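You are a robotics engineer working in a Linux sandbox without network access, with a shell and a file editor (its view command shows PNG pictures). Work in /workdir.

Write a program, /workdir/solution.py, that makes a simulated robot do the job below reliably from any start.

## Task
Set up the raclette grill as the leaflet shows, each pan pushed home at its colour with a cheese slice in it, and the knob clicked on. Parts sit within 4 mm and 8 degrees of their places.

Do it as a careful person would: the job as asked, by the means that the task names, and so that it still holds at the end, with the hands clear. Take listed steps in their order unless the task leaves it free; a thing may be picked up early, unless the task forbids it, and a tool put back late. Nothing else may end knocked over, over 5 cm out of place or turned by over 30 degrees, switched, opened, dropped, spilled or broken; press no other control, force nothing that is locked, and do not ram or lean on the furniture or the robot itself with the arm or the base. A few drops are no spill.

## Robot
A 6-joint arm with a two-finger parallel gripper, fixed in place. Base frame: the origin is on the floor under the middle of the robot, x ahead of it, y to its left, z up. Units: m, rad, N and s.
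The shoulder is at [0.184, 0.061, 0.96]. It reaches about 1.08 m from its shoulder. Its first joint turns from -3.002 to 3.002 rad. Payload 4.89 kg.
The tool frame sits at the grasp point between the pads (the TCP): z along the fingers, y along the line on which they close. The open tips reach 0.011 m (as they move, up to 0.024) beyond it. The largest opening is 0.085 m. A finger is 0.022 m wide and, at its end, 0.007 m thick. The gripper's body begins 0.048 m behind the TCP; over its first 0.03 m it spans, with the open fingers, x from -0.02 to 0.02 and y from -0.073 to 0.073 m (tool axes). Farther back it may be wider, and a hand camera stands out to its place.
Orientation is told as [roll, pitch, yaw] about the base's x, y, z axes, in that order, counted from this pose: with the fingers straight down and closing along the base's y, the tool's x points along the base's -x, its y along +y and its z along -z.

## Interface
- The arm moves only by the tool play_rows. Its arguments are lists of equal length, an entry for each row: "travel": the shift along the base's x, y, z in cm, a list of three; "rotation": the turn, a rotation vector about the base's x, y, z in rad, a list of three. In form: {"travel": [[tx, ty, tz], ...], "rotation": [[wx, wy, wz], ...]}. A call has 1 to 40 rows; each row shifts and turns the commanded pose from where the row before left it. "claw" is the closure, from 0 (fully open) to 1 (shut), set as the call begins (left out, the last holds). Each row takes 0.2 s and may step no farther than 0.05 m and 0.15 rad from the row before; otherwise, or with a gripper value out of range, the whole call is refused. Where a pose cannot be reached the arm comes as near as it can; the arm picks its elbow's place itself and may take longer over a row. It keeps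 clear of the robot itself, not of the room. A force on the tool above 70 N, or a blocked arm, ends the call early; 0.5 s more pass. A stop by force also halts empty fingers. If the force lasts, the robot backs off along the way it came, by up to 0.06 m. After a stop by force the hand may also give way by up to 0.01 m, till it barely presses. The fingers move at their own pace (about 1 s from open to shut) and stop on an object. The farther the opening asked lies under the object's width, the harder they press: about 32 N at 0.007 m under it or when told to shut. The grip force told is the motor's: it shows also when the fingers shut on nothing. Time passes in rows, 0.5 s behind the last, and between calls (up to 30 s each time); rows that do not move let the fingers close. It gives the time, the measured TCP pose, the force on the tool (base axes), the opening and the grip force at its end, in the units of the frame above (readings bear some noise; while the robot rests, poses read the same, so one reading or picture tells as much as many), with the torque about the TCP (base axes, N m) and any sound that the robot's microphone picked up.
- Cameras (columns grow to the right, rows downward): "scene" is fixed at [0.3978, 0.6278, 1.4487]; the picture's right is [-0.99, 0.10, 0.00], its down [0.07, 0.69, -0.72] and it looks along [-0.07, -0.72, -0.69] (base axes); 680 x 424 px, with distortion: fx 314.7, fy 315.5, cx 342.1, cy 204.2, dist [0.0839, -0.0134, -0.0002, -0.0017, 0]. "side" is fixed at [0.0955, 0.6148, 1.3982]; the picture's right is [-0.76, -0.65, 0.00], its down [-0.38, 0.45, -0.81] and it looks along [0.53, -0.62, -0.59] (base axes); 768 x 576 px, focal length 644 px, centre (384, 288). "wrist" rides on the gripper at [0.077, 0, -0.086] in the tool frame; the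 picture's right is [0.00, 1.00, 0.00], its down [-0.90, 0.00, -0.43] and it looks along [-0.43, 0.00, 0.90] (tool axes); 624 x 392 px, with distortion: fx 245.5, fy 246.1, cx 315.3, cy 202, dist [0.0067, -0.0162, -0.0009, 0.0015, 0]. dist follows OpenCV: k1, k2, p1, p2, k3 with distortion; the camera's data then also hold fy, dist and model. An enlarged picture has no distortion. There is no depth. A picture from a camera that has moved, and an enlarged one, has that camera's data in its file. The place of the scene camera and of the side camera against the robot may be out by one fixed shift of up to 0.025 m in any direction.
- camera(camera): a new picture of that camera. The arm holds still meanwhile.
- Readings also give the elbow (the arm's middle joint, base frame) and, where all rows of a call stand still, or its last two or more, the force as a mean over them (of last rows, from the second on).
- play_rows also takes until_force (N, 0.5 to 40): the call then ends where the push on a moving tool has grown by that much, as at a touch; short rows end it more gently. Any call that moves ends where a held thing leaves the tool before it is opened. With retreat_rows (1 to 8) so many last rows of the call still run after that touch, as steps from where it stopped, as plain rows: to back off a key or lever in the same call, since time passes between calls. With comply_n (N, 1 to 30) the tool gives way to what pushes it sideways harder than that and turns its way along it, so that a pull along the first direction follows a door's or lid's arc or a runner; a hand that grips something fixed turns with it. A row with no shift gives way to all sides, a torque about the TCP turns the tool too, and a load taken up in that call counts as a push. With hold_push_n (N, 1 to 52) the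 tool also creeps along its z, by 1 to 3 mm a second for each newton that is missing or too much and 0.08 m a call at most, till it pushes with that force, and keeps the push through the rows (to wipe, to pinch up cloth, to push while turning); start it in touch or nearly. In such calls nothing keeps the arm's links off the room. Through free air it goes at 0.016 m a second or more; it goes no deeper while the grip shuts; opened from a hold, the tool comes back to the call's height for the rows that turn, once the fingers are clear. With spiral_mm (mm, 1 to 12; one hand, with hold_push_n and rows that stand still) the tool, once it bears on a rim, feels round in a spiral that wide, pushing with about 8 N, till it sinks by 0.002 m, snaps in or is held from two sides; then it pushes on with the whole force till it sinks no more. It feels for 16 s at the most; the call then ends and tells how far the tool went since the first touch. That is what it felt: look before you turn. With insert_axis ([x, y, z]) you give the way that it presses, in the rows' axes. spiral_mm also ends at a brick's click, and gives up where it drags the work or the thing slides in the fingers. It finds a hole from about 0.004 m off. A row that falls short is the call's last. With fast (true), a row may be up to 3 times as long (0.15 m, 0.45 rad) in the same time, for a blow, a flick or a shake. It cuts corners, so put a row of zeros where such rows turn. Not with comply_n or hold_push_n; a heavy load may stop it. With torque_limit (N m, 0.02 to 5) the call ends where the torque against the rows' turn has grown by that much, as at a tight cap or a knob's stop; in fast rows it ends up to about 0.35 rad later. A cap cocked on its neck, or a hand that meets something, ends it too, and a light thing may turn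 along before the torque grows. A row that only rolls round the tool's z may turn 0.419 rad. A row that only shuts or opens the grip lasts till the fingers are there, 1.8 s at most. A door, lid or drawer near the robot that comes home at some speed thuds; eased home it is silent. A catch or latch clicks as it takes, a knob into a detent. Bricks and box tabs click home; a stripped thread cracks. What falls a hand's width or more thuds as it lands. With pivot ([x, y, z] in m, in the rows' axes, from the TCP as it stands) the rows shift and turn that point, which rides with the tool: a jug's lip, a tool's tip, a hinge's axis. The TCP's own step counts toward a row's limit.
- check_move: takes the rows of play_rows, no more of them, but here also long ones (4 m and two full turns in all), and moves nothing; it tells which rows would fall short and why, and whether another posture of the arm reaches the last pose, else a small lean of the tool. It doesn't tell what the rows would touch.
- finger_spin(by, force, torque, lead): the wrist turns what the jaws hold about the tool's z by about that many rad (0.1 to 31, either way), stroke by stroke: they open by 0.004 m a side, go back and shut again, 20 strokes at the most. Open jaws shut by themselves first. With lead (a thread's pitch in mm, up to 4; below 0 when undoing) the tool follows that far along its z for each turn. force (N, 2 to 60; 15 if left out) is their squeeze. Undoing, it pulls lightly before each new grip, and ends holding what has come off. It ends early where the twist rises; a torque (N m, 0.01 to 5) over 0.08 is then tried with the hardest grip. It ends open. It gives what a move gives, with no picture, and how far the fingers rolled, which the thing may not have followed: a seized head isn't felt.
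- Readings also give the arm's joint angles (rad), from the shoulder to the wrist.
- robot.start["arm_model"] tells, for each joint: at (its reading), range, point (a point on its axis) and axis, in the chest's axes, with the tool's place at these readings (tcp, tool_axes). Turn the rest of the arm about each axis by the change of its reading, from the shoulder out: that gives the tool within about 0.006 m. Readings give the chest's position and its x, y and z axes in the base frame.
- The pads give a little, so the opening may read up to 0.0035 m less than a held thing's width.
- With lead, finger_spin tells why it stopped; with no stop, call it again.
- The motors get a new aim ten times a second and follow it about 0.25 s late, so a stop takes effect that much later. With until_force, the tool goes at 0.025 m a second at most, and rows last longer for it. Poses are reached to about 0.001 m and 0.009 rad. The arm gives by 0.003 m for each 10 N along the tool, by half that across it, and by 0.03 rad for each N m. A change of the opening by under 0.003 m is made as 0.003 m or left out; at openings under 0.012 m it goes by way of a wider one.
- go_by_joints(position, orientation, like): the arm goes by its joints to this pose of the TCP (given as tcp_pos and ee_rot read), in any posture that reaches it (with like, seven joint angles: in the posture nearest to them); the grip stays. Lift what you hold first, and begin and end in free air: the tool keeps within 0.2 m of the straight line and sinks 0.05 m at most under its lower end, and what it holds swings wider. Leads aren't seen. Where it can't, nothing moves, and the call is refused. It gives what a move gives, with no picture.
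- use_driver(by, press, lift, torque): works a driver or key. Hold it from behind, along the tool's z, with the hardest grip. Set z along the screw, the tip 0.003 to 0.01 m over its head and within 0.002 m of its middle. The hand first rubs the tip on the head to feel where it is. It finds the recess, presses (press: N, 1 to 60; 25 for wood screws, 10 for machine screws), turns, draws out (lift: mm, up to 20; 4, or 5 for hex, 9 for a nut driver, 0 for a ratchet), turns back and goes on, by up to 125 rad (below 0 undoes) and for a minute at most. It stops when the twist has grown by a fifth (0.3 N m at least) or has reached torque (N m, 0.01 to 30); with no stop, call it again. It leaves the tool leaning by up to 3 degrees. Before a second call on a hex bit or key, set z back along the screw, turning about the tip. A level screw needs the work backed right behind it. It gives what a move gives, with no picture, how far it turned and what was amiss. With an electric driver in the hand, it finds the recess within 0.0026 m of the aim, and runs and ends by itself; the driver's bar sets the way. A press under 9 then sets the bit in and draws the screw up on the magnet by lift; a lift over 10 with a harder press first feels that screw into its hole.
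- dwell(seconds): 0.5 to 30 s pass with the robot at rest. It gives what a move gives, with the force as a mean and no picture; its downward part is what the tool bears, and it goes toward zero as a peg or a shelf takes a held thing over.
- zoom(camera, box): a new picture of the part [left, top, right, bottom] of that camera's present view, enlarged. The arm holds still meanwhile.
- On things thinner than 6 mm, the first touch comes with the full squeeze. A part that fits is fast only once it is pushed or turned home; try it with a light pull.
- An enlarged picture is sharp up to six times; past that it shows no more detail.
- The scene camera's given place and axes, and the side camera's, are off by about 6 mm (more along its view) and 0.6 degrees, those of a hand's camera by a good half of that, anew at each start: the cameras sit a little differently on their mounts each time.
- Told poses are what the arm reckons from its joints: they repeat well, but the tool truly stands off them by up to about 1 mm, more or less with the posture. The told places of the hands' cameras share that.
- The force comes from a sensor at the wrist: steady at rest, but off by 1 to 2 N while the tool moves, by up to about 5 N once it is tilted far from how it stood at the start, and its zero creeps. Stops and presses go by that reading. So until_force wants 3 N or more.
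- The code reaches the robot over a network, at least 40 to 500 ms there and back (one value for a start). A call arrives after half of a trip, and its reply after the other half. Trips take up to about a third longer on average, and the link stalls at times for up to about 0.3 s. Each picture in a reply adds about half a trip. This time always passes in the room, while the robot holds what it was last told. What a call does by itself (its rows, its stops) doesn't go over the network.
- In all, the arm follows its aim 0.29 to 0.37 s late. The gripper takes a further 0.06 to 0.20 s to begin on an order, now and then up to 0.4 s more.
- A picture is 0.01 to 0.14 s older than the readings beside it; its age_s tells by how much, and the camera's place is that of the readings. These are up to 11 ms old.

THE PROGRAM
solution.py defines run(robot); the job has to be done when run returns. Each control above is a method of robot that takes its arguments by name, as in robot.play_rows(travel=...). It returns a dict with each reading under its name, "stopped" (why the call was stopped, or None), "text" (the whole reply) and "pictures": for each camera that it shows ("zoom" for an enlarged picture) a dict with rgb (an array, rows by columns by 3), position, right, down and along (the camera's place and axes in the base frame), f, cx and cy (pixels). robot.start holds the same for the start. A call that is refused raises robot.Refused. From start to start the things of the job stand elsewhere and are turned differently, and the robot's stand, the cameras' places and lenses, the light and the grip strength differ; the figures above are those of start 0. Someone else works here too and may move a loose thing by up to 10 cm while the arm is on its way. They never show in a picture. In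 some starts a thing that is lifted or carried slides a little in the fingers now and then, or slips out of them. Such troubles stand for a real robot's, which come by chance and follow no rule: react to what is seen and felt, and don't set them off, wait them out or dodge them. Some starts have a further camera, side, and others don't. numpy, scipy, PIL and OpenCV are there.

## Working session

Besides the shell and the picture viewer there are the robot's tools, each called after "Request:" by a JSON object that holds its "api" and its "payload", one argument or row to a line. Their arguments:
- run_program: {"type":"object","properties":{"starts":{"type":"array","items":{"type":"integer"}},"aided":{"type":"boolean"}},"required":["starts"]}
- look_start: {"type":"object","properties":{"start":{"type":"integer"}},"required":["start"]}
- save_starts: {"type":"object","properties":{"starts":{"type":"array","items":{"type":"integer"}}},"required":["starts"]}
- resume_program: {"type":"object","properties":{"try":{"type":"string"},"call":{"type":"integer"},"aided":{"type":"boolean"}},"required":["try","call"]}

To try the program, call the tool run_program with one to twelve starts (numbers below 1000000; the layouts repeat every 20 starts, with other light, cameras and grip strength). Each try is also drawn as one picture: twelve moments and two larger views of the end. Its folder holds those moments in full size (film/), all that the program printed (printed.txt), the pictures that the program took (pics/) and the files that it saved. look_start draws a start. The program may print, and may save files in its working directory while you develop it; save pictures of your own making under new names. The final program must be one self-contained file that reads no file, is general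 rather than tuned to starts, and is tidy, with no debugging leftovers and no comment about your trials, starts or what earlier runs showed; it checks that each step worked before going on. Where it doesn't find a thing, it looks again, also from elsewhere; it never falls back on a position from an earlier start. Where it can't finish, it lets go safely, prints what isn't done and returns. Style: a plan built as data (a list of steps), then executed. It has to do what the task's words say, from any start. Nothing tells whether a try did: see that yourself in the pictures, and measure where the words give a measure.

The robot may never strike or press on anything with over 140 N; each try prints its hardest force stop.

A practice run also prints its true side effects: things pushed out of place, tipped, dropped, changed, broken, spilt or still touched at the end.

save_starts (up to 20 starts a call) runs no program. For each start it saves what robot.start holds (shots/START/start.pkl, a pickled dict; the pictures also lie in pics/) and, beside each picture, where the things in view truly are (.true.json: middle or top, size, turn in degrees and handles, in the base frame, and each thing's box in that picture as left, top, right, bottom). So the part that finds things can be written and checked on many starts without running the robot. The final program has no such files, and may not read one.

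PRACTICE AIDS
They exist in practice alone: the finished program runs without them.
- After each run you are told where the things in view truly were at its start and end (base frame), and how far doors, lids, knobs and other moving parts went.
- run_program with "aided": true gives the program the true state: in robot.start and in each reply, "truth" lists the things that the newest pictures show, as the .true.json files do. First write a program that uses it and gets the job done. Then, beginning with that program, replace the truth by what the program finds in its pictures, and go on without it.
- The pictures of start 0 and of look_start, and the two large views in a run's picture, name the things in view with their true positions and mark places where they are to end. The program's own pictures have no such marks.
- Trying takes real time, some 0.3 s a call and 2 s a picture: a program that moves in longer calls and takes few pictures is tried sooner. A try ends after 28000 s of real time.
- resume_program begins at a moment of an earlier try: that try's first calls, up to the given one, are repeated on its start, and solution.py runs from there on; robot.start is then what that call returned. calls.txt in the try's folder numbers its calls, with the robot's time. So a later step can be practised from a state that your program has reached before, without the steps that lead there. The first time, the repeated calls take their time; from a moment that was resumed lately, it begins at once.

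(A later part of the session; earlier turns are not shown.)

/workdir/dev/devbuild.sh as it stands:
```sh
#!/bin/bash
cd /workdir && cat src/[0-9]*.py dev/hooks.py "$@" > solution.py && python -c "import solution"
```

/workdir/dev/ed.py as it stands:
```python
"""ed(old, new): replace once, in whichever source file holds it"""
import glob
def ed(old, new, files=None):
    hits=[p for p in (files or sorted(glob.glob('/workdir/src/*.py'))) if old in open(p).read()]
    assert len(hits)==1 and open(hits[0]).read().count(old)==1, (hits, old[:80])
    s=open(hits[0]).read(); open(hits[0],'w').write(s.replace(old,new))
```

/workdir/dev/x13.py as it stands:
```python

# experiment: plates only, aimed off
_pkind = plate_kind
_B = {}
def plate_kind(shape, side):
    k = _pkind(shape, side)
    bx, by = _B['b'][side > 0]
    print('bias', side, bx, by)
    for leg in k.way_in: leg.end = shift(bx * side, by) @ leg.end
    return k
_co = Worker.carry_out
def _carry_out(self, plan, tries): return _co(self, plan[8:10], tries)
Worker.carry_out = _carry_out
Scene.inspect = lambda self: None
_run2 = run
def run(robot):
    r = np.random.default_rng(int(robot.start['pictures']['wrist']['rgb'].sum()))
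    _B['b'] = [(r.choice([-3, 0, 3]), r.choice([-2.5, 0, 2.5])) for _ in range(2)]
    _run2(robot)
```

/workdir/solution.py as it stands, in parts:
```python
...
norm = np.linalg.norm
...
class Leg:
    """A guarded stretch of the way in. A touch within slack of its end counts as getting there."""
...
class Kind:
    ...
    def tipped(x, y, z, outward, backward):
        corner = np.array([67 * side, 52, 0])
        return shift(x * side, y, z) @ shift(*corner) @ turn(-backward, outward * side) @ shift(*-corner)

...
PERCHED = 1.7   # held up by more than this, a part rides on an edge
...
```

View /workdir/v/a.png

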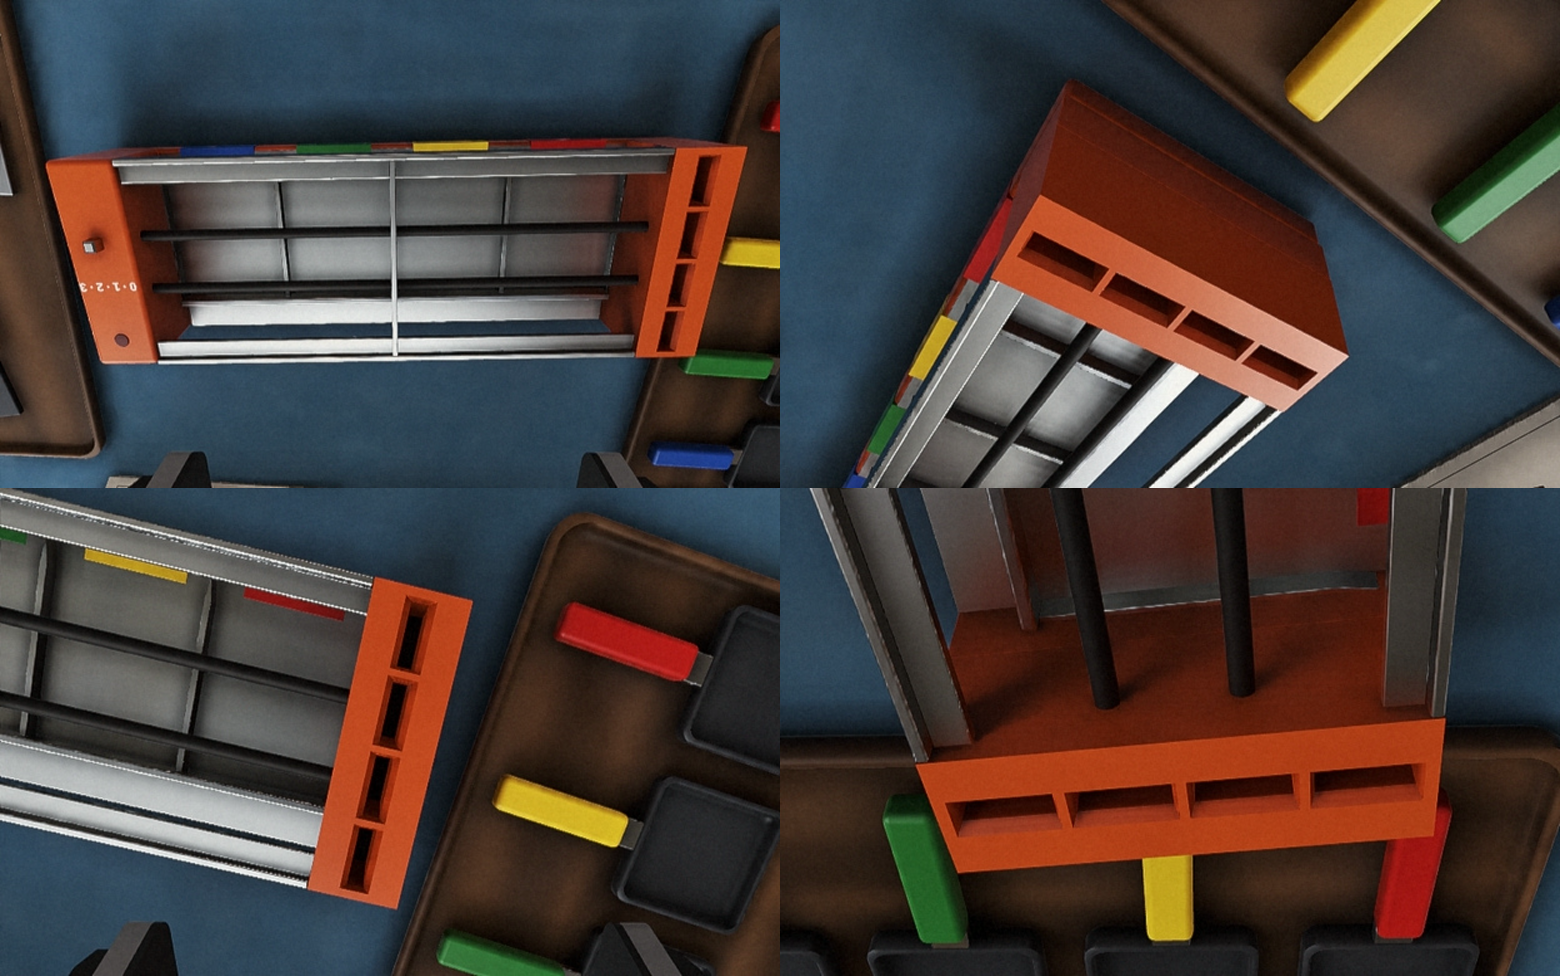

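```bash
cd /workdir/dev; cat > /tmp/e3.py <<'EOF'
from ed import ed
ed('''        way_in=[Leg(tipped(-4, -3.5, 12, 3.5, 4), 5), Leg(tipped(-4, -3.5, -1.5, 3.5, 4), 1.5, 3, 9),
                Leg(tipped(6, -3.5, -0.7, 3.5, 4), 0.7, 4, 9), Leg(tipped(5.7, -3.5, -0.7, 0, 4), 2, 12, 2),
                Leg(tipped(5.5, 5, -0.7, 0, 4), 0.7, 4, 7.5), Leg(tipped(5.3, 4.6, -0.7, 0, 0), 2, 12, 2)],
''','''        way_in=[Leg(tipped(-4, -3, 12, 3.5, 4), 5), Leg(tipped(-4, -3, -3, 3.5, 4), 1.5, 3, 10),
                Leg(tipped(6, -3, -2.2, 3.5, 4), 0.7, 4, 9), Leg(tipped(5.7, -3, -2.2, 0, 4), 2, 12, 1.3),
                Leg(tipped(5.4, 1.7, -2.2, 0, 4), 2, 12, 5), Leg(tipped(5.2, 1.2, -2.2, 0, 0), 2, 12, 1.3)],
''')
ed("slid until it touches each of the two walls there, and levelled.","slid until it touches the end wall, pushed back, and levelled.")
ed("PERCHED = 1.7 ","PERCHED = 1.3 ")
EOF
PYTHONPATH=. python /tmp/e3.py; grep -n "PERCHED" ../src/*.py; cd ..; dev/devbuild.sh dev/x13.py; python -m py_compile solution.py && echo ok; cat dev/v.py | head -40
```

```text
../src/70_job.py:6:PERCHED = 1.3   # held up by more than this, a part rides on an edge
../src/70_job.py:178:            if norm(short) > leg.slack and (touched or short[2] > PERCHED):
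ok
from t import *
@lru_cache
def gains_of(d): return white_balance(cv2.imdecode(pickle.load(open(f'{d}/v001.pk','rb'))['rgb'],1))
def loadpk(d,n):
    o=pickle.load(open(f'{d}/v{n:03d}.pk','rb')); rgb=cv2.imdecode(o['rgb'],1); T=o['told']
    pic=dict(rgb=rgb,position=spot(T)/1000,right=T[:3,0],down=T[:3,1],along=T[:3,2],f=o['f'],cx=o['c'][0],cy=o['c'][1])
    v=View(pic,o['tool'],o['opening'],o['mount'],gains_of(d)); v.raw=rgb; v.truth=o['truth']; v.n=n; return v
SH=dict(grill=GRILL,ribbed=RIBBED,pancake=PANCAKE,slice=SLICE,knob=KNOB,scraper=SCRAPER,tray=TRAY,**{c:pan(c) for c in PAN_COLOURS})
def fits(d): return pickle.load(open(d+'/fits.pk','rb'))
def scr(f): return [([(Hollow if h and h[0] else Solid)(c,p) for c,p,*h in sh],P) for sh,P in f['screens']]
def rundir(a): return f'/workdir/runs/{a}'
if __name__=='__main__':
    d=rundir(sys.argv[1]); F=fits(d); ims=[]
    for a in sys.argv[2:]:
        n=int(a); v=loadpk(d,n); im=draw(v,[],1); txt=a
        for f in F:
            if n in f['v']:
                e=find_edges(v,SH[f['name']],f['pose'],1,[v.hand,*scr(f)]); txt+=f" {f['name']} {f['sup']:.2f}"
                for p,s in zip(v.project(e.points),e.support()): cv2.circle(im,tuple(np.int32(p*16)),24,(0,int(255*s),int(255*(1-s))),-1,cv2.LINE_AA,4)
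        cv2.putText(im,txt,(4,16),0,0.55,(255,0,255),2); ims.append(im)
    mont(ims,'/workdir/v/a.png',min(3,len(ims)),w=520,h=325)
```

Request:
{"api": "run_program", "payload": {
  "starts": [172,140,84,125]
}}

```text
start 172: the program ran to its end; ended at 268 s after 135 calls; force stops 0; side effects: none; picture: runs/036_start172/film.png
truly, at the start (base frame, m): raclette grill middle [0.503, 0.04, 0.784], turned -90.0 degrees; red raclette pan middle [0.379, 0.325, 0.755], turned 0.0 degrees; yellow raclette pan middle [0.458, 0.325, 0.755], turned 0.0 degrees; green raclette pan middle [0.537, 0.325, 0.755], turned 0.0 degrees; blue raclette pan middle [0.616, 0.325, 0.755], turned 0.0 degrees; raclette slice middle [0.393, 0.447, 0.771], turned -90.0 degrees; raclette slice middle [0.603, 0.447, 0.771], turned -90.0 degrees; raclette slice middle [0.463, 0.447, 0.771], turned -90.0 degrees; raclette slice middle [0.533, 0.447, 0.771], turned -90.0 degrees; ribbed plate middle [0.548, -0.25, 0.76], turned -90.0 degrees; pancake plate middle [0.412, -0.276, 0.76], turned 89.0 degrees; cheese scraper middle [0.562, -0.373, 0.802], turned -90.0 degrees; cheese scraper middle [0.506, -0.373, 0.802], turned -90.0 degrees; cheese scraper middle [0.45, -0.373, 0.802], turned -90.0 degrees; cheese scraper middle [0.394, -0.373, 0.802], turned -90.0 degrees; heat knob middle [0.623, -0.37, 0.756], turned -90.0 degrees
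truly, at the end (base frame, m): raclette grill middle [0.503, 0.04, 0.784], turned -90.0 degrees; red raclette pan middle [0.379, 0.325, 0.755], turned 0.0 degrees; yellow raclette pan middle [0.458, 0.325, 0.755], turned 0.0 degrees; green raclette pan middle [0.537, 0.325, 0.755], turned 0.0 degrees; blue raclette pan middle [0.616, 0.325, 0.755], turned 0.0 degrees; raclette slice middle [0.393, 0.447, 0.771], turned -90.0 degrees; raclette slice middle [0.603, 0.447, 0.771], turned -90.0 degrees; raclette slice middle [0.463, 0.447, 0.771], turned -90.0 degrees; raclette slice middle [0.533, 0.447, 0.771], turned -90.0 degrees; ribbed plate middle [0.503, 0.109, 0.828], turned -89.0 degrees; pancake plate middle [0.503, -0.029, 0.828], turned -90.0 degrees; cheese scraper middle [0.562, -0.373, 0.802], turned -90.0 degrees; cheese scraper middle [0.506, -0.373, 0.802], turned -90.0 degrees; cheese scraper middle [0.45, -0.373, 0.802], turned -90.0 degrees; cheese scraper middle [0.394, -0.373, 0.802], turned -90.0 degrees; heat knob middle [0.623, -0.37, 0.756], turned -90.0 degrees

start 140: the program ran to its end; ended at 263 s after 134 calls; force stops 0; side effects: none; picture: runs/036_start140/film.png
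truly, at the start (base frame, m): raclette grill middle [0.597, -0.009, 0.784], turned -89.0 degrees; red raclette pan middle [0.479, 0.275, 0.755], turned 0.0 degrees; yellow raclette pan middle [0.558, 0.275, 0.755], turned 0.0 degrees; green raclette pan middle [0.637, 0.275, 0.755], turned 0.0 degrees; blue raclette pan middle [0.716, 0.275, 0.755], turned 0.0 degrees; raclette slice middle [0.493, 0.397, 0.771], turned -90.0 degrees; raclette slice middle [0.703, 0.397, 0.771], turned -90.0 degrees; raclette slice middle [0.563, 0.397, 0.771], turned -90.0 degrees; raclette slice middle [0.633, 0.397, 0.771], turned -90.0 degrees; ribbed plate middle [0.648, -0.3, 0.76], turned -90.0 degrees; pancake plate middle [0.511, -0.3, 0.76], turned -90.0 degrees; cheese scraper middle [0.662, -0.423, 0.802], turned -90.0 degrees; cheese scraper middle [0.606, -0.423, 0.802], turned -90.0 degrees; cheese scraper middle [0.55, -0.423, 0.802], turned -90.0 degrees; cheese scraper middle [0.494, -0.423, 0.802], turned -90.0 degrees; heat knob middle [0.723, -0.42, 0.756], turned -90.0 degrees
truly, at the end (base frame, m): raclette grill middle [0.597, -0.009, 0.784], turned -89.0 degrees; red raclette pan middle [0.479, 0.275, 0.755], turned 0.0 degrees; yellow raclette pan middle [0.558, 0.275, 0.755], turned 0.0 degrees; green raclette pan middle [0.637, 0.275, 0.755], turned 0.0 degrees; blue raclette pan middle [0.716, 0.275, 0.755], turned 0.0 degrees; raclette slice middle [0.493, 0.397, 0.771], turned -90.0 degrees; raclette slice middle [0.703, 0.397, 0.771], turned -90.0 degrees; raclette slice middle [0.563, 0.397, 0.771], turned -90.0 degrees; raclette slice middle [0.633, 0.397, 0.771], turned -90.0 degrees; ribbed plate middle [0.596, 0.062, 0.828], turned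 -89.0 degrees; pancake plate middle [0.599, -0.08, 0.828], turned -89.0 degrees; cheese scraper middle [0.662, -0.423, 0.802], turned -90.0 degrees; cheese scraper middle [0.606, -0.423, 0.802], turned -90.0 degrees; cheese scraper middle [0.55, -0.423, 0.802], turned -90.0 degrees; cheese scraper middle [0.494, -0.423, 0.802], turned -90.0 degrees; heat knob middle [0.723, -0.42, 0.756], turned -90.0 degrees

start 84: the program ran to its end; ended at 219 s after 134 calls; force stops 0; side effects: none; picture: runs/036_start84/film.png
truly, at the start (base frame, m): raclette grill middle [0.617, 0.047, 0.784], turned -85.0 degrees; red raclette pan middle [0.529, 0.325, 0.755], turned 0.0 degrees; yellow raclette pan middle [0.608, 0.325, 0.755], turned 0.0 degrees; green raclette pan middle [0.687, 0.325, 0.755], turned 0.0 degrees; blue raclette pan middle [0.766, 0.325, 0.755], turned 0.0 degrees; raclette slice middle [0.543, 0.447, 0.771], turned -90.0 degrees; raclette slice middle [0.753, 0.447, 0.771], turned -90.0 degrees; raclette slice middle [0.613, 0.447, 0.771], turned -90.0 degrees; raclette slice middle [0.683, 0.447, 0.771], turned -90.0 degrees; ribbed plate middle [0.716, -0.288, 0.76], turned 11.0 degrees; pancake plate middle [0.558, -0.261, 0.76], turned -89.0 degrees; cheese scraper middle [0.712, -0.38, 0.802], turned -89.0 degrees; cheese scraper middle [0.656, -0.381, 0.802], turned -89.0 degrees; cheese scraper middle [0.6, -0.383, 0.802], turned -89.0 degrees; cheese scraper middle [0.544, -0.384, 0.802], turned -89.0 degrees; heat knob middle [0.773, -0.375, 0.756], turned -89.0 degrees
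truly, at the end (base frame, m): raclette grill middle [0.617, 0.047, 0.784], turned -85.0 degrees; red raclette pan middle [0.529, 0.325, 0.755], turned 0.0 degrees; yellow raclette pan middle [0.608, 0.325, 0.755], turned 0.0 degrees; green raclette pan middle [0.687, 0.325, 0.755], turned 0.0 degrees; blue raclette pan middle [0.766, 0.325, 0.755], turned 0.0 degrees; raclette slice middle [0.543, 0.447, 0.771], turned -90.0 degrees; raclette slice middle [0.753, 0.447, 0.771], turned -90.0 degrees; raclette slice middle [0.613, 0.447, 0.771], turned -90.0 degrees; raclette slice middle [0.683, 0.447, 0.771], turned -90.0 degrees; ribbed plate middle [0.611, 0.118, 0.828], turned -85.0 degrees; pancake plate middle [0.622, -0.022, 0.828], turned -85.0 degrees; cheese scraper middle [0.712, -0.38, 0.802], turned -89.0 degrees; cheese scraper middle [0.656, -0.381, 0.802], turned -89.0 degrees; cheese scraper middle [0.6, -0.383, 0.802], turned -89.0 degrees; cheese scraper middle [0.544, -0.384, 0.802], turned -89.0 degrees; heat knob middle [0.773, -0.375, 0.756], turned -89.0 degrees

start 125: the program ran to its end; ended at 248 s after 134 calls; force stops 0; side effects: none; picture: runs/036_start125/film.png
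truly, at the start (base frame, m): raclette grill middle [0.647, 0.099, 0.784], turned -90.0 degrees; red raclette pan middle [0.529, 0.375, 0.755], turned 0.0 degrees; yellow raclette pan middle [0.608, 0.375, 0.755], turned 0.0 degrees; green raclette pan middle [0.687, 0.375, 0.755], turned 0.0 degrees; blue raclette pan middle [0.766, 0.375, 0.755], turned 0.0 degrees; raclette slice middle [0.543, 0.497, 0.771], turned -90.0 degrees; raclette slice middle [0.753, 0.497, 0.771], turned -90.0 degrees; raclette slice middle [0.613, 0.497, 0.771], turned -90.0 degrees; raclette slice middle [0.683, 0.497, 0.771], turned -90.0 degrees; ribbed plate middle [0.697, -0.2, 0.76], turned -89.0 degrees; pancake plate middle [0.56, -0.202, 0.76], turned -89.0 degrees; cheese scraper middle [0.712, -0.323, 0.802], turned -89.0 degrees; cheese scraper middle [0.656, -0.324, 0.802], turned -89.0 degrees; cheese scraper middle [0.6, -0.324, 0.802], turned -89.0 degrees; cheese scraper middle [0.544, -0.325, 0.802], turned -89.0 degrees; heat knob middle [0.773, -0.32, 0.756], turned -89.0 degrees
truly, at the end (base frame, m): raclette grill middle [0.647, 0.098, 0.784], turned -90.0 degrees; red raclette pan middle [0.529, 0.375, 0.755], turned 0.0 degrees; yellow raclette pan middle [0.608, 0.375, 0.755], turned 0.0 degrees; green raclette pan middle [0.687, 0.375, 0.755], turned 0.0 degrees; blue raclette pan middle [0.766, 0.375, 0.755], turned 0.0 degrees; raclette slice middle [0.543, 0.497, 0.771], turned -90.0 degrees; raclette slice middle [0.753, 0.497, 0.771], turned -90.0 degrees; raclette slice middle [0.613, 0.497, 0.771], turned -90.0 degrees; raclette slice middle [0.683, 0.497, 0.771], turned -90.0 degrees; ribbed plate middle [0.648, 0.169, 0.828], turned -91.0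 degrees; pancake plate middle [0.647, 0.028, 0.828], turned -90.0 degrees; cheese scraper middle [0.712, -0.323, 0.802], turned -89.0 degrees; cheese scraper middle [0.656, -0.324, 0.802], turned -89.0 degrees; cheese scraper middle [0.6, -0.324, 0.802], turned -89.0 degrees; cheese scraper middle [0.544, -0.325, 0.802], turned -89.0 degrees; heat knob middle [0.773, -0.32, 0.756], turned -89.0 degrees
```

```bash
cd /workdir; for s in 172 140 84 125; do echo == $s; grep -v '^$' runs/036_start$s/printed.txt | grep -E "bias|move|DONE" | cut -c1-90 | sed 's/ op .*//; s/^ *move//' ; done
```

```text
== 172
bias -1 3 -2.5
bias 1 -3 -2.5
 1.5/3N TOUCH short [0.5 0.1 2.8] F [0.5, 0.3, -1.9]
 0.7/4N TOUCH short [-0.  -5.3  0.1] F [0.4, -2.1, -1.6]
 2/12N free short [-0.2  0.5  0.1] F [-0.4, -2.3, -1.0]
 2/12N free short [0.2 0.2 0.1] F [0.1, -0.7, -1.9]
 2/12N free short [-0.2 -0.3  0.2] F [0.3, -0.5, -1.8]
    DONE [ 0.5  0.3 -0. ] [-0. -0.  0.]
 1.5/3N TOUCH short [-0.7  0.3  2.7] F [0.0, 0.0, -1.5]
 0.7/4N free short [-0.8 -0.3  1.1] F [0.5, 0.1, -1.6]
 2/12N free short [0.6 0.1 0.1] F [0.1, -0.3, 0.3]
 2/12N free short [-0.   0.2 -0. ] F [-0.5, -0.4, -0.8]
 2/12N free short [ 0.3 -0.2  0.2] F [-0.5, -1.0, 0.1]
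    DONE [0.2 0.  0. ] [ 0.  -0.   0.1]
== 140
bias -1 0 0.0
bias 1 -3 0.0
 1.5/3N TOUCH short [-0.1 -0.5  2.7] F [-0.6, 0.2, -2.2]
 0.7/4N TOUCH short [ 0.3 -4.6  0.1] F [-0.6, -0.8, -2.6]
 2/12N free short [-0.   0.2 -0.5] F [-0.4, -1.1, -1.8]
 2/12N free short [-1.2  0.2  0.3] F [-3.6, 1.2, -1.9]
 2/12N free short [-0.6  0.4  0. ] F [-5.2, 0.2, -2.1]
    DONE [-0.6  0.9 -0. ] [ 0.  -0.   0.1]
 1.5/3N TOUCH short [ 0.2 -0.3  3.3] F [-0.4, 0.1, -1.5]
 0.7/4N free short [0.4 0.5 1.3] F [0.2, 3.3, -1.8]
 2/12N free short [-0.1  0.1 -0.4] F [0.3, 3.7, -1.0]
 2/12N free short [-1.4 -0.  -0.2] F [-4.3, 2.3, -1.5]
 2/12N free short [-0.5 -0.2 -0.5] F [-7.5, 4.5, -0.9]
    DONE [1.4 2.6 1.4] [ 1.4 -0.1 -0.1]
== 84
bias -1 0 0.0
bias 1 0 -2.5
 1.5/3N TOUCH short [0.8 0.2 3.4] F [-1.5, 0.9, -1.8]
 0.7/4N TOUCH short [ 0.6 -3.8 -0.3] F [-0.6, -1.1, -2.0]
 2/12N free short [ 0.3 -0.3  0.6] F [-0.7, 0.7, -2.0]
 2/12N free short [-1.3 -0.  -0.8] F [-3.3, -0.7, -1.6]
 2/12N free short [-0.6  0.2 -0.4] F [-5.8, 0.8, -3.2]
    DONE [-0.2  0.9 -0.1] [ 0.  -0.   0.1]
 1.5/3N TOUCH short [1.1 0.1 3. ] F [-1.0, 0.8, -1.8]
 0.7/4N TOUCH short [-0.3  4.   0.8] F [-1.3, 1.0, -2.1]
 2/12N free short [-0.4 -0.6 -0.5] F [-0.8, 2.0, -1.9]
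 2/12N free short [ 0.1 -0.2 -0.4] F [-1.1, 0.6, -1.9]
 2/12N free short [0.1 0.2 0.5] F [-0.1, 0.6, -2.8]
    DONE [ 1.1 -1.   0.6] [ 0.1 -0.1  0.2]
== 125
bias -1 3 -2.5
bias 1 0 0.0
 1.5/3N TOUCH short [-0.1  0.3  3. ] F [-0.1, 0.1, -1.8]
 0.7/4N TOUCH short [-0.2 -7.7 -0.7] F [0.0, -1.2, -1.7]
 2/12N free short [-0.2  0.9 -0.1] F [0.2, -0.3, -1.7]
 2/12N free short [-0.4 -0.5  0. ] F [-0.1, 0.2, -2.0]
 2/12N free short [0.7 0.5 0.5] F [0.2, 0.4, -2.0]
    DONE [-0.2  0.7 -0. ] [0. 0. 0.]
 1.5/3N TOUCH short [ 0.5 -0.5  3.2] F [-0.1, 0.0, -1.8]
 0.7/4N TOUCH short [0.8 3.5 0.2] F [-0.3, 0.5, -2.4]
 2/12N free short [0.  0.2 0.4] F [0.2, 0.0, -1.9]
 2/12N free short [-1.4 -0.6 -0.1] F [-4.6, -0.8, -0.3]
 2/12N free short [-0.6 -0.3 -0.5] F [-7.6, -2.5, -2.0]
    DONE [0.4 0.6 0. ] [ 0. -0.  0.]
```

```bash
cd /workdir; cat src/30_vision.py
```

```text
# ---------------------------------------------------------------- seeing

SHADES = {  # how each material looks, from deep shade to glare
    "grey": "0a0a0a 1a120e 1a1616 2a2616 2a2a2e 3a3a3e 5e626a 868a92 e2daea",
    "tray": "22160e 2a1e16 322622 4a3226 5a3a2a 5a3a2a 563e32 624232 724e3a 6a5246 6e5242 967e72",
    "table": "16222a 2a3e4e 324e62 3a5a72 4e7a96 82ceea",
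    "orange": "52261e 662616 5a3a3a 963216 da5a2e e65a26 de662e fa7a36 e27a56 f69642 f6925a faae5e eeaa86 eecebe",
    "red": "be221e ea2e2a ca3e3e de8a8e",
    "yellow": "966e1a eaca2e eeda42 f2f26a f6feb2",
    "green": "2a522a 3e9646 a6deba",
    "blue": "121e3e 224292 3a7aea 668ade a6c2ee",
    "cream": "3a2e16 624a1e 9e8a46 a68e42 f2d26e ded282 f2e6a2 f6feda",
    "wood": "362616 56321a 423a2a 825a32 86623a 926a3e 927246 9a7e52 a6966e f6ba72 eace9a d6d2b6 faeac6 eef2e6",
}
BACKGROUNDS = ("grey", "tray", "table", "orange")
LOOKALIKES = {"yellow": ("cream", "wood"), "cream": ("yellow", "wood"), "wood": ("cream",),
              "orange": ("red", "yellow", "cream")}
TABLE_TINT = np.array([0.68, 1.02, 1.30])


def colour_tables():
    """For each material, how likely it is against the backgrounds at each colour of a 64 x 64 x 64 cube."""
    def tint(rgb):
        r, g, b = np.log(np.float32(rgb) + 12).T
        glare = np.clip((np.max(rgb, axis=1) - 215) / 40, 0, 1)
        return np.stack([r - g, g - b, (r + g + b) / 15 + 0.2 * glare], axis=1)

    cube = tint(np.indices((64, 64, 64)).reshape(3, -1).T * 4 + 2)
    likeness = {}
    for name, shades in SHADES.items():
        tints = tint([list(bytes.fromhex(shade)) for shade in shades.split()])
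        gaps = [norm(cube - one, axis=1) / (0.06 + 0.08 * norm(one[:2])) for one in tints]
        likeness[name] = np.float32(sum((1 + gap ** 2 / 4) ** -4 for gap in gaps)).reshape(64, 64, 64)
    return {name: value / (sum(likeness[other] for other in {name, *BACKGROUNDS}) + 0.01)
            for name, value in likeness.items()}


COLOURS = colour_tables()


def white_balance(rgb):
    """The gains that give the blue table its usual tint."""
    r, g, b = np.moveaxis(np.float32(rgb), 2, 0)
    table = np.float32(rgb)[(g > 1.2 * r + 5) & (b > 1.05 * g) & (b < 1.6 * g) & (b < 250)]
    if len(table) < 2000:
        return np.ones(3)
    return TABLE_TINT / np.median(table / table.mean(axis=1, keepdims=True), axis=0)


def sample(image, pixels):
    count = pixels.size // 2
    rows = np.resize(np.float32(pixels), (count // 256 + 1, 256, 2))
    values = cv2.remap(image, rows, None, cv2.INTER_LINEAR, borderMode=cv2.BORDER_REPLICATE)
    return values.reshape((-1,) + image.shape[2:])[:count].reshape(pixels.shape[:-1] + image.shape[2:])


def camera_pose(picture):
    pose = shift(*1000 * np.array(picture["position"]))
    pose[:3, :3] = Rotation.from_matrix(np.array([picture[k] for k in ("right", "down", "along")]).T).as_matrix()
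    return pose


class View:
    """One undistorted picture of the wrist camera, and the hand as it stood."""

    def __init__(self, picture, tool, opening, mount, gains):
        self.told, self.mount, self.tool, self.opening = camera_pose(picture), mount, tool, opening
        self.focal, self.centre = picture["f"], np.array([picture["cx"], picture["cy"]])
        self.rgb = cv2.GaussianBlur(np.float32(picture["rgb"] * gains).clip(0, 255), (0, 0), 0.8)
        self.size = np.array(self.rgb.shape[1::-1])
        self.hand = (HAND + fingers(round(opening)), tool)
        self.maps = {}

    @property
    def camera(self):
        return self.told @ self.mount

    def project(self, points):
        local = moved(inv(self.camera), points)
        return self.centre + self.focal * local[..., :2] / np.maximum(local[..., 2:], 1)

    def frames(self, pixels, margin=3):
        return ((pixels > margin) & (pixels < self.size - 1 - margin)).all(axis=-1)

    def map(self, colour):
        """Each pixel's likeness to a colour; "line" is an edge between any two colours."""
        if colour not in self.maps:
            if colour == "line":
                self.maps[colour] = np.zeros(self.rgb.shape[:2], np.float32)
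            elif colour == "black":
                self.maps[colour] = self.map("grey") * np.exp(-self.rgb.mean(axis=2) / 90)
            else:
                r, g, b = np.moveaxis(np.uint8(self.rgb) // 4, 2, 0)
                self.maps[colour] = COLOURS[colour][r, g, b]
        return self.maps[colour]

    def blank(self, shape, pose):
        """Takes a known thing's colours out of the picture, lest it be found again as another."""
        for solid in shape:
            corners = moved(pose, solid.points)
            if solid.colour in SHADES and moved(inv(self.camera), corners)[:, 2].min() > 10:
                ring = cv2.convexHull(np.int32(self.project(corners)))
                for colour in (solid.colour, *LOOKALIKES.get(solid.colour, ())):
                    cv2.fillConvexPoly(self.map(colour), ring, 0)


def outline(view, shape, pose, screens=(), spacing=6.0):
    """Points on the unhidden outline of each solid: (colour, points, outward directions)."""
    eye = spot(view.camera)
    pieces = []
    for solid in shape:
        if solid.colour:
            corners = moved(pose, solid.points)
            pixels = view.project(corners)
            ring = cv2.convexHull(np.float32(pixels), returnPoints=False)[:, 0]
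            ring = np.append(ring, ring[0])
            way = np.r_[0, np.cumsum(norm(np.diff(pixels[ring], axis=0), axis=1))]
            stops = np.linspace(0, way[-1], int(np.clip(way[-1] / spacing, 8, 250)), endpoint=False)
            side = np.searchsorted(way, stops, side="right") - 1
            run = corners[ring[side + 1]] - corners[ring[side]]
            points = corners[ring[side]] + run * ((stops - way[side]) / np.diff(way)[side])[:, None]
            outward = np.cross(run, points - eye)
            pieces.append((solid, points, outward / norm(outward, axis=1)[:, None]))
    owners = np.concatenate([[shape.index(solid)] * len(points) for solid, points, _ in pieces])
    colours = np.array([shape[owner].colour for owner in owners])
    points, outward = (np.vstack([piece[k] for piece in pieces]) for k in (1, 2))
    seen = np.ones(len(points), bool)
    for solids, place in [(shape, pose), *screens]:
        own = solids is shape and place is pose
        local_eye, local = moved(inv(place), eye), moved(inv(place), points + 0.6 * outward)
        rays = (local - local_eye) / norm(local - local_eye, axis=1)[:, None]
        for index, solid in enumerate(solids):
            near = norm(np.cross(rays, solid.middle - local_eye), axis=1) < solid.radius + 2
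            near &= seen & ~(own & (owners == index))
            if near.any():
                blends = (colours[near] == solid.colour) & (solid.colour != "line")
                seen[near] = ~solid.hides(local_eye, local[near], -0.2 if own else 1.0,
                                          np.where(blends, 1.1, 1.0)[:, None])
    return colours[seen], points[seen], outward[seen]


@dataclass
class Edges:
    """What a picture shows along an outline."""
    points: np.ndarray
    outward: np.ndarray
    gap: np.ndarray       # from the outline outward to the edge found
    trust: np.ndarray     # 0 to 1: how sharp that edge is, and how well its colours suit
    fill: np.ndarray      # 0 to 1: how far the solid's colour reaches up to the outline and no farther, if it has one
    noise: np.ndarray

    def weights(self, reach):
        return self.trust / (1 + (self.gap / np.maximum(self.noise, reach / 4)) ** 2) / self.noise ** 2

    def support(self):
        edge = np.minimum(self.trust * 2.5, 1) * np.exp(-(self.gap / self.noise) ** 2 / 8)
        return np.nanmean([edge, self.fill], axis=0)


def find_edges(view, shape, pose, reach, screens=()):
    """The likeliest edge within reach of each point of the outline. Mere lines count only at the least reach."""
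    shape = [solid for solid in shape if solid.colour != "line" or reach <= 1]
    colours, points, outward = outline(view, shape, pose, screens)
    framed = view.frames(view.project(points))
    colours, points, outward = colours[framed], points[framed], outward[framed]
    if not len(points):
        return Edges(points, outward, *np.zeros((4, 0)))
    across = view.project(points + outward) - view.project(points)
    pixel = 1 / norm(across, axis=1)
    side = int(np.clip(0.8 / np.median(pixel), 2, 5))
    span = int(reach / np.median(pixel)) + 2 + side
    steps = np.arange(-span, span + 1)
    path = view.project(points)[:, None] + (across * pixel[:, None])[:, None] * steps[:, None]
    rgb = sample(view.rgb, path)
    around, change = cv2.blur(rgb, (2 * side + 3, 1)) + 15, np.gradient(rgb, axis=1)
    level = around.mean(axis=2)
    shading = change.mean(axis=2) / level
    slope = np.hypot(shading, 1.5 * norm(change - around * shading[..., None], axis=2) / level)
    sharp = slope / (slope + 0.018)
    suits, fill = np.full(slope.shape, 0.5), np.full(len(points), np.nan)
    for colour in set(colours) - {"line"}:
        likeness = sample(view.map(colour), path[colours == colour])
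        drop = np.roll(likeness, side, axis=1) - np.roll(likeness, -side, axis=1)
        suits[colours == colour] = np.clip(0.1 * np.roll(likeness, side, axis=1) + drop, 0.02, 1)
        inner, outer = likeness[:, span - side - 1], likeness[:, span + side + 2]
        fill[colours == colour] = inner * (1 - 0.8 * outer)
    peak = (slope >= np.roll(slope, 1, axis=1)) & (slope > np.roll(slope, -1, axis=1))
    trust = sharp ** 2 * suits * peak * (abs(steps) <= span - side)
    best = np.argmax(trust * np.exp(-(steps / (span - side)) ** 2), axis=1).clip(1, 2 * span - 1)
    rows = np.arange(len(points))
    before, top, after = (slope[rows, best + k] for k in (-1, 0, 1))
    fine = np.clip((after - before) / (2 * (2 * top - before - after) + 1e-6), -0.5, 0.5)
    gap, trust, noise = (steps[best] + fine) * pixel, trust[rows, best], np.hypot(0.25, 0.5 * pixel)
    return Edges(points, outward, gap, trust, fill, noise)


def levers(edges, frame):
    """How each edge point moves outward with a shift and a turn of frame."""
    outward = edges.outward @ frame[:3, :3]
    return np.c_[outward, np.radians(np.cross(moved(inv(frame), edges.points), outward))]


def twist(amounts):
    return shift(*amounts[:3]) @ turn(*amounts[3:])


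FINE = (1, 1, 1)  # how far from the outline edges are sought, round by round
REACHES = (5, 4, 3, 2, 1.5, 1, 1)
INDEPENDENT = 0.1  # neighbouring outline points err alike, so each counts for less


def fit(views, shape, pose, spread, frame=None, screens=(), reaches=REACHES, credit=0):
    """Refines a pose, which may be out by spread along and about the axes of frame.

    Gives the pose and the share of its outline that the pictures bear out; credit is a number
    of further outline points that are taken on trust.
    """
    frame = shift(*spot(pose)) if frame is None else frame
    relative, amounts = inv(frame) @ pose, np.zeros(6)
    stiffness = np.diag(1 / np.maximum(spread, 1e-3) ** 2)
    for reach in reaches:
        normal, pull = stiffness.copy(), -stiffness @ amounts
        for view in views:
            edges = find_edges(view, shape, pose, reach, [view.hand, *screens])
            rows = levers(edges, frame @ shift(*amounts[:3]))
            weighted = rows.T * edges.weights(reach) * INDEPENDENT
            normal, pull = normal + weighted @ rows, pull + weighted @ edges.gap
        amounts = amounts + np.linalg.solve(normal, pull)
        pose = frame @ twist(amounts) @ relative
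    support = np.concatenate([find_edges(view, shape, pose, 1, [view.hand, *screens]).support() for view in views])
    return pose, (support.sum() + credit) / (len(support) + credit + 5)


def calibrate(views, grill):
    """Finds how the camera truly sits on the hand, together with the grill's pose."""
    start, amounts = grill, np.zeros(12)
    stiffness = np.diag(1 / np.array([20, 20, 20, 0.01, 0.01, 5] + [3] * 3 + [0.5] * 3) ** 2)
    for reach in (10, 10, 8, 8, 6, 6) + REACHES:
        normal, pull = stiffness.copy(), -stiffness @ amounts
        for view in views:
            edges = find_edges(view, GRILL, grill, reach, [view.hand])
            rows = np.c_[levers(edges, grill), -levers(edges, view.camera)]
            weighted = rows.T * edges.weights(reach) * INDEPENDENT
            normal, pull = normal + weighted @ rows, pull + weighted @ edges.gap
        amounts = amounts + np.linalg.solve(normal, pull)
        grill = start @ twist(amounts[:6])
        for view in views:
            view.mount = twist(amounts[6:])
    return views[0].mount, grill


def rough_poses(view, shape, rests, ground, grain):
    """Poses on the ground points, the likeliest first, at which the shape's colours fill its outline."""
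    shape = [solid for solid in shape if solid.colour in (*SHADES, None)]
    coloured = [solid for solid in shape if solid.colour]
    pixel = np.median(norm(ground - spot(view.camera), axis=1)) / view.focal
    maps = {solid.colour: cv2.GaussianBlur(view.map(solid.colour), (0, 0), 0.4 * grain / pixel) for solid in coloured}
    found = []
    for rest in rests:
        likely = ground
        for solid in coloured:
            pixels = view.project(likely + moved(rest, solid.middle))
            filled = (sample(maps[solid.colour], pixels) > 0.2) | isinstance(solid, Hollow)  # a vessel may hold anything
            likely = likely[view.frames(pixels) & filled]
        tiles = likely[:, :2] // (15 * grain) @ [1000, 1]
        for tile in np.unique(tiles):
            places = likely[tiles == tile]
            middle = places.mean(axis=0)
            colours, points, outward = outline(view, shape, shift(*middle) @ rest, (), 2 * grain / pixel)
            scores = np.zeros(len(places))
            for colour in set(colours):
                rim, step = points[colours == colour] - middle, 0.8 * grain * outward[colours == colour]
                inner, outer = (view.project(places[:, None] + rim + k * step) for k in (-1, 1))
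                contrast = sample(maps[colour], inner) - sample(maps[colour], outer)
                scores += (contrast * view.frames(outer, 0)).sum(axis=1) / (len(colours) + 5)
            found.append((scores.max(), shift(*places[scores.argmax()]) @ rest))
    return [pose for score, pose in sorted(found, key=lambda item: -item[0]) if score > 0.1]
```

```bash
cd /workdir/dev; cat > /tmp/e4.py <<'EOF'
from ed import ed
ed('''PERCHED = 1.3   # held up by more than this, a part rides on an edge
''','')
ed("if norm(short) > leg.slack and (touched or short[2] > PERCHED):","if short[2] > leg.rise or touched and norm(short) > leg.slack:")
ed('''    slack: float = 1

''','''    slack: float = 1
    rise: float = np.inf  # held up by more than this at the end, the part rides on an edge

''')
ed("Leg(tipped(5.7, -3, -2.2, 0, 4), 2, 12, 1.3)","Leg(tipped(5.7, -3, -2.2, 0, 4), 2, 12, 5, 1.3)")
ed("Leg(tipped(5.2, 1.2, -2.2, 0, 0), 2, 12, 1.3)","Leg(tipped(5.2, 1.2, -2.2, 0, 0), 2, 12, 5, 1.3)")
ed('''Every part is found by fitting its outline in pictures of the wrist camera, looked at again in
the fingers, eased into its place under a force guard, and checked there by picture.
''','''Every part is found by fitting its outline in pictures of the wrist camera, carried low, eased
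into its place under a force guard, and checked there by picture. One that was moved or has
fallen is searched for and taken up anew.
''')
ed('''SOFT_SQUEEZE = 4.5
''','''SOFT_SQUEEZE = 4.5
DRAG_POINTS = (56, 31, 81, 11, 101)  # along a scraper, from its middle outward
''')
ed("for z in (56, 31, 81, 11, 101) if whole","for z in DRAG_POINTS if whole")
EOF
PYTHONPATH=. python /tmp/e4.py; cd ..; awk 'length>120{print FILENAME": "FNR": "length}' src/*.py | wc -l;  awk 'length>128{print FILENAME": "FNR": "length}' src/*.py; python -m pyflakes --version 2>/dev/null; dev/devbuild.sh dev/x9.py; python -m py_compile solution.py && echo ok
```

```text
17
src/60_scene.py: 233: 131
src/60_scene.py: 236: 130
ok
```

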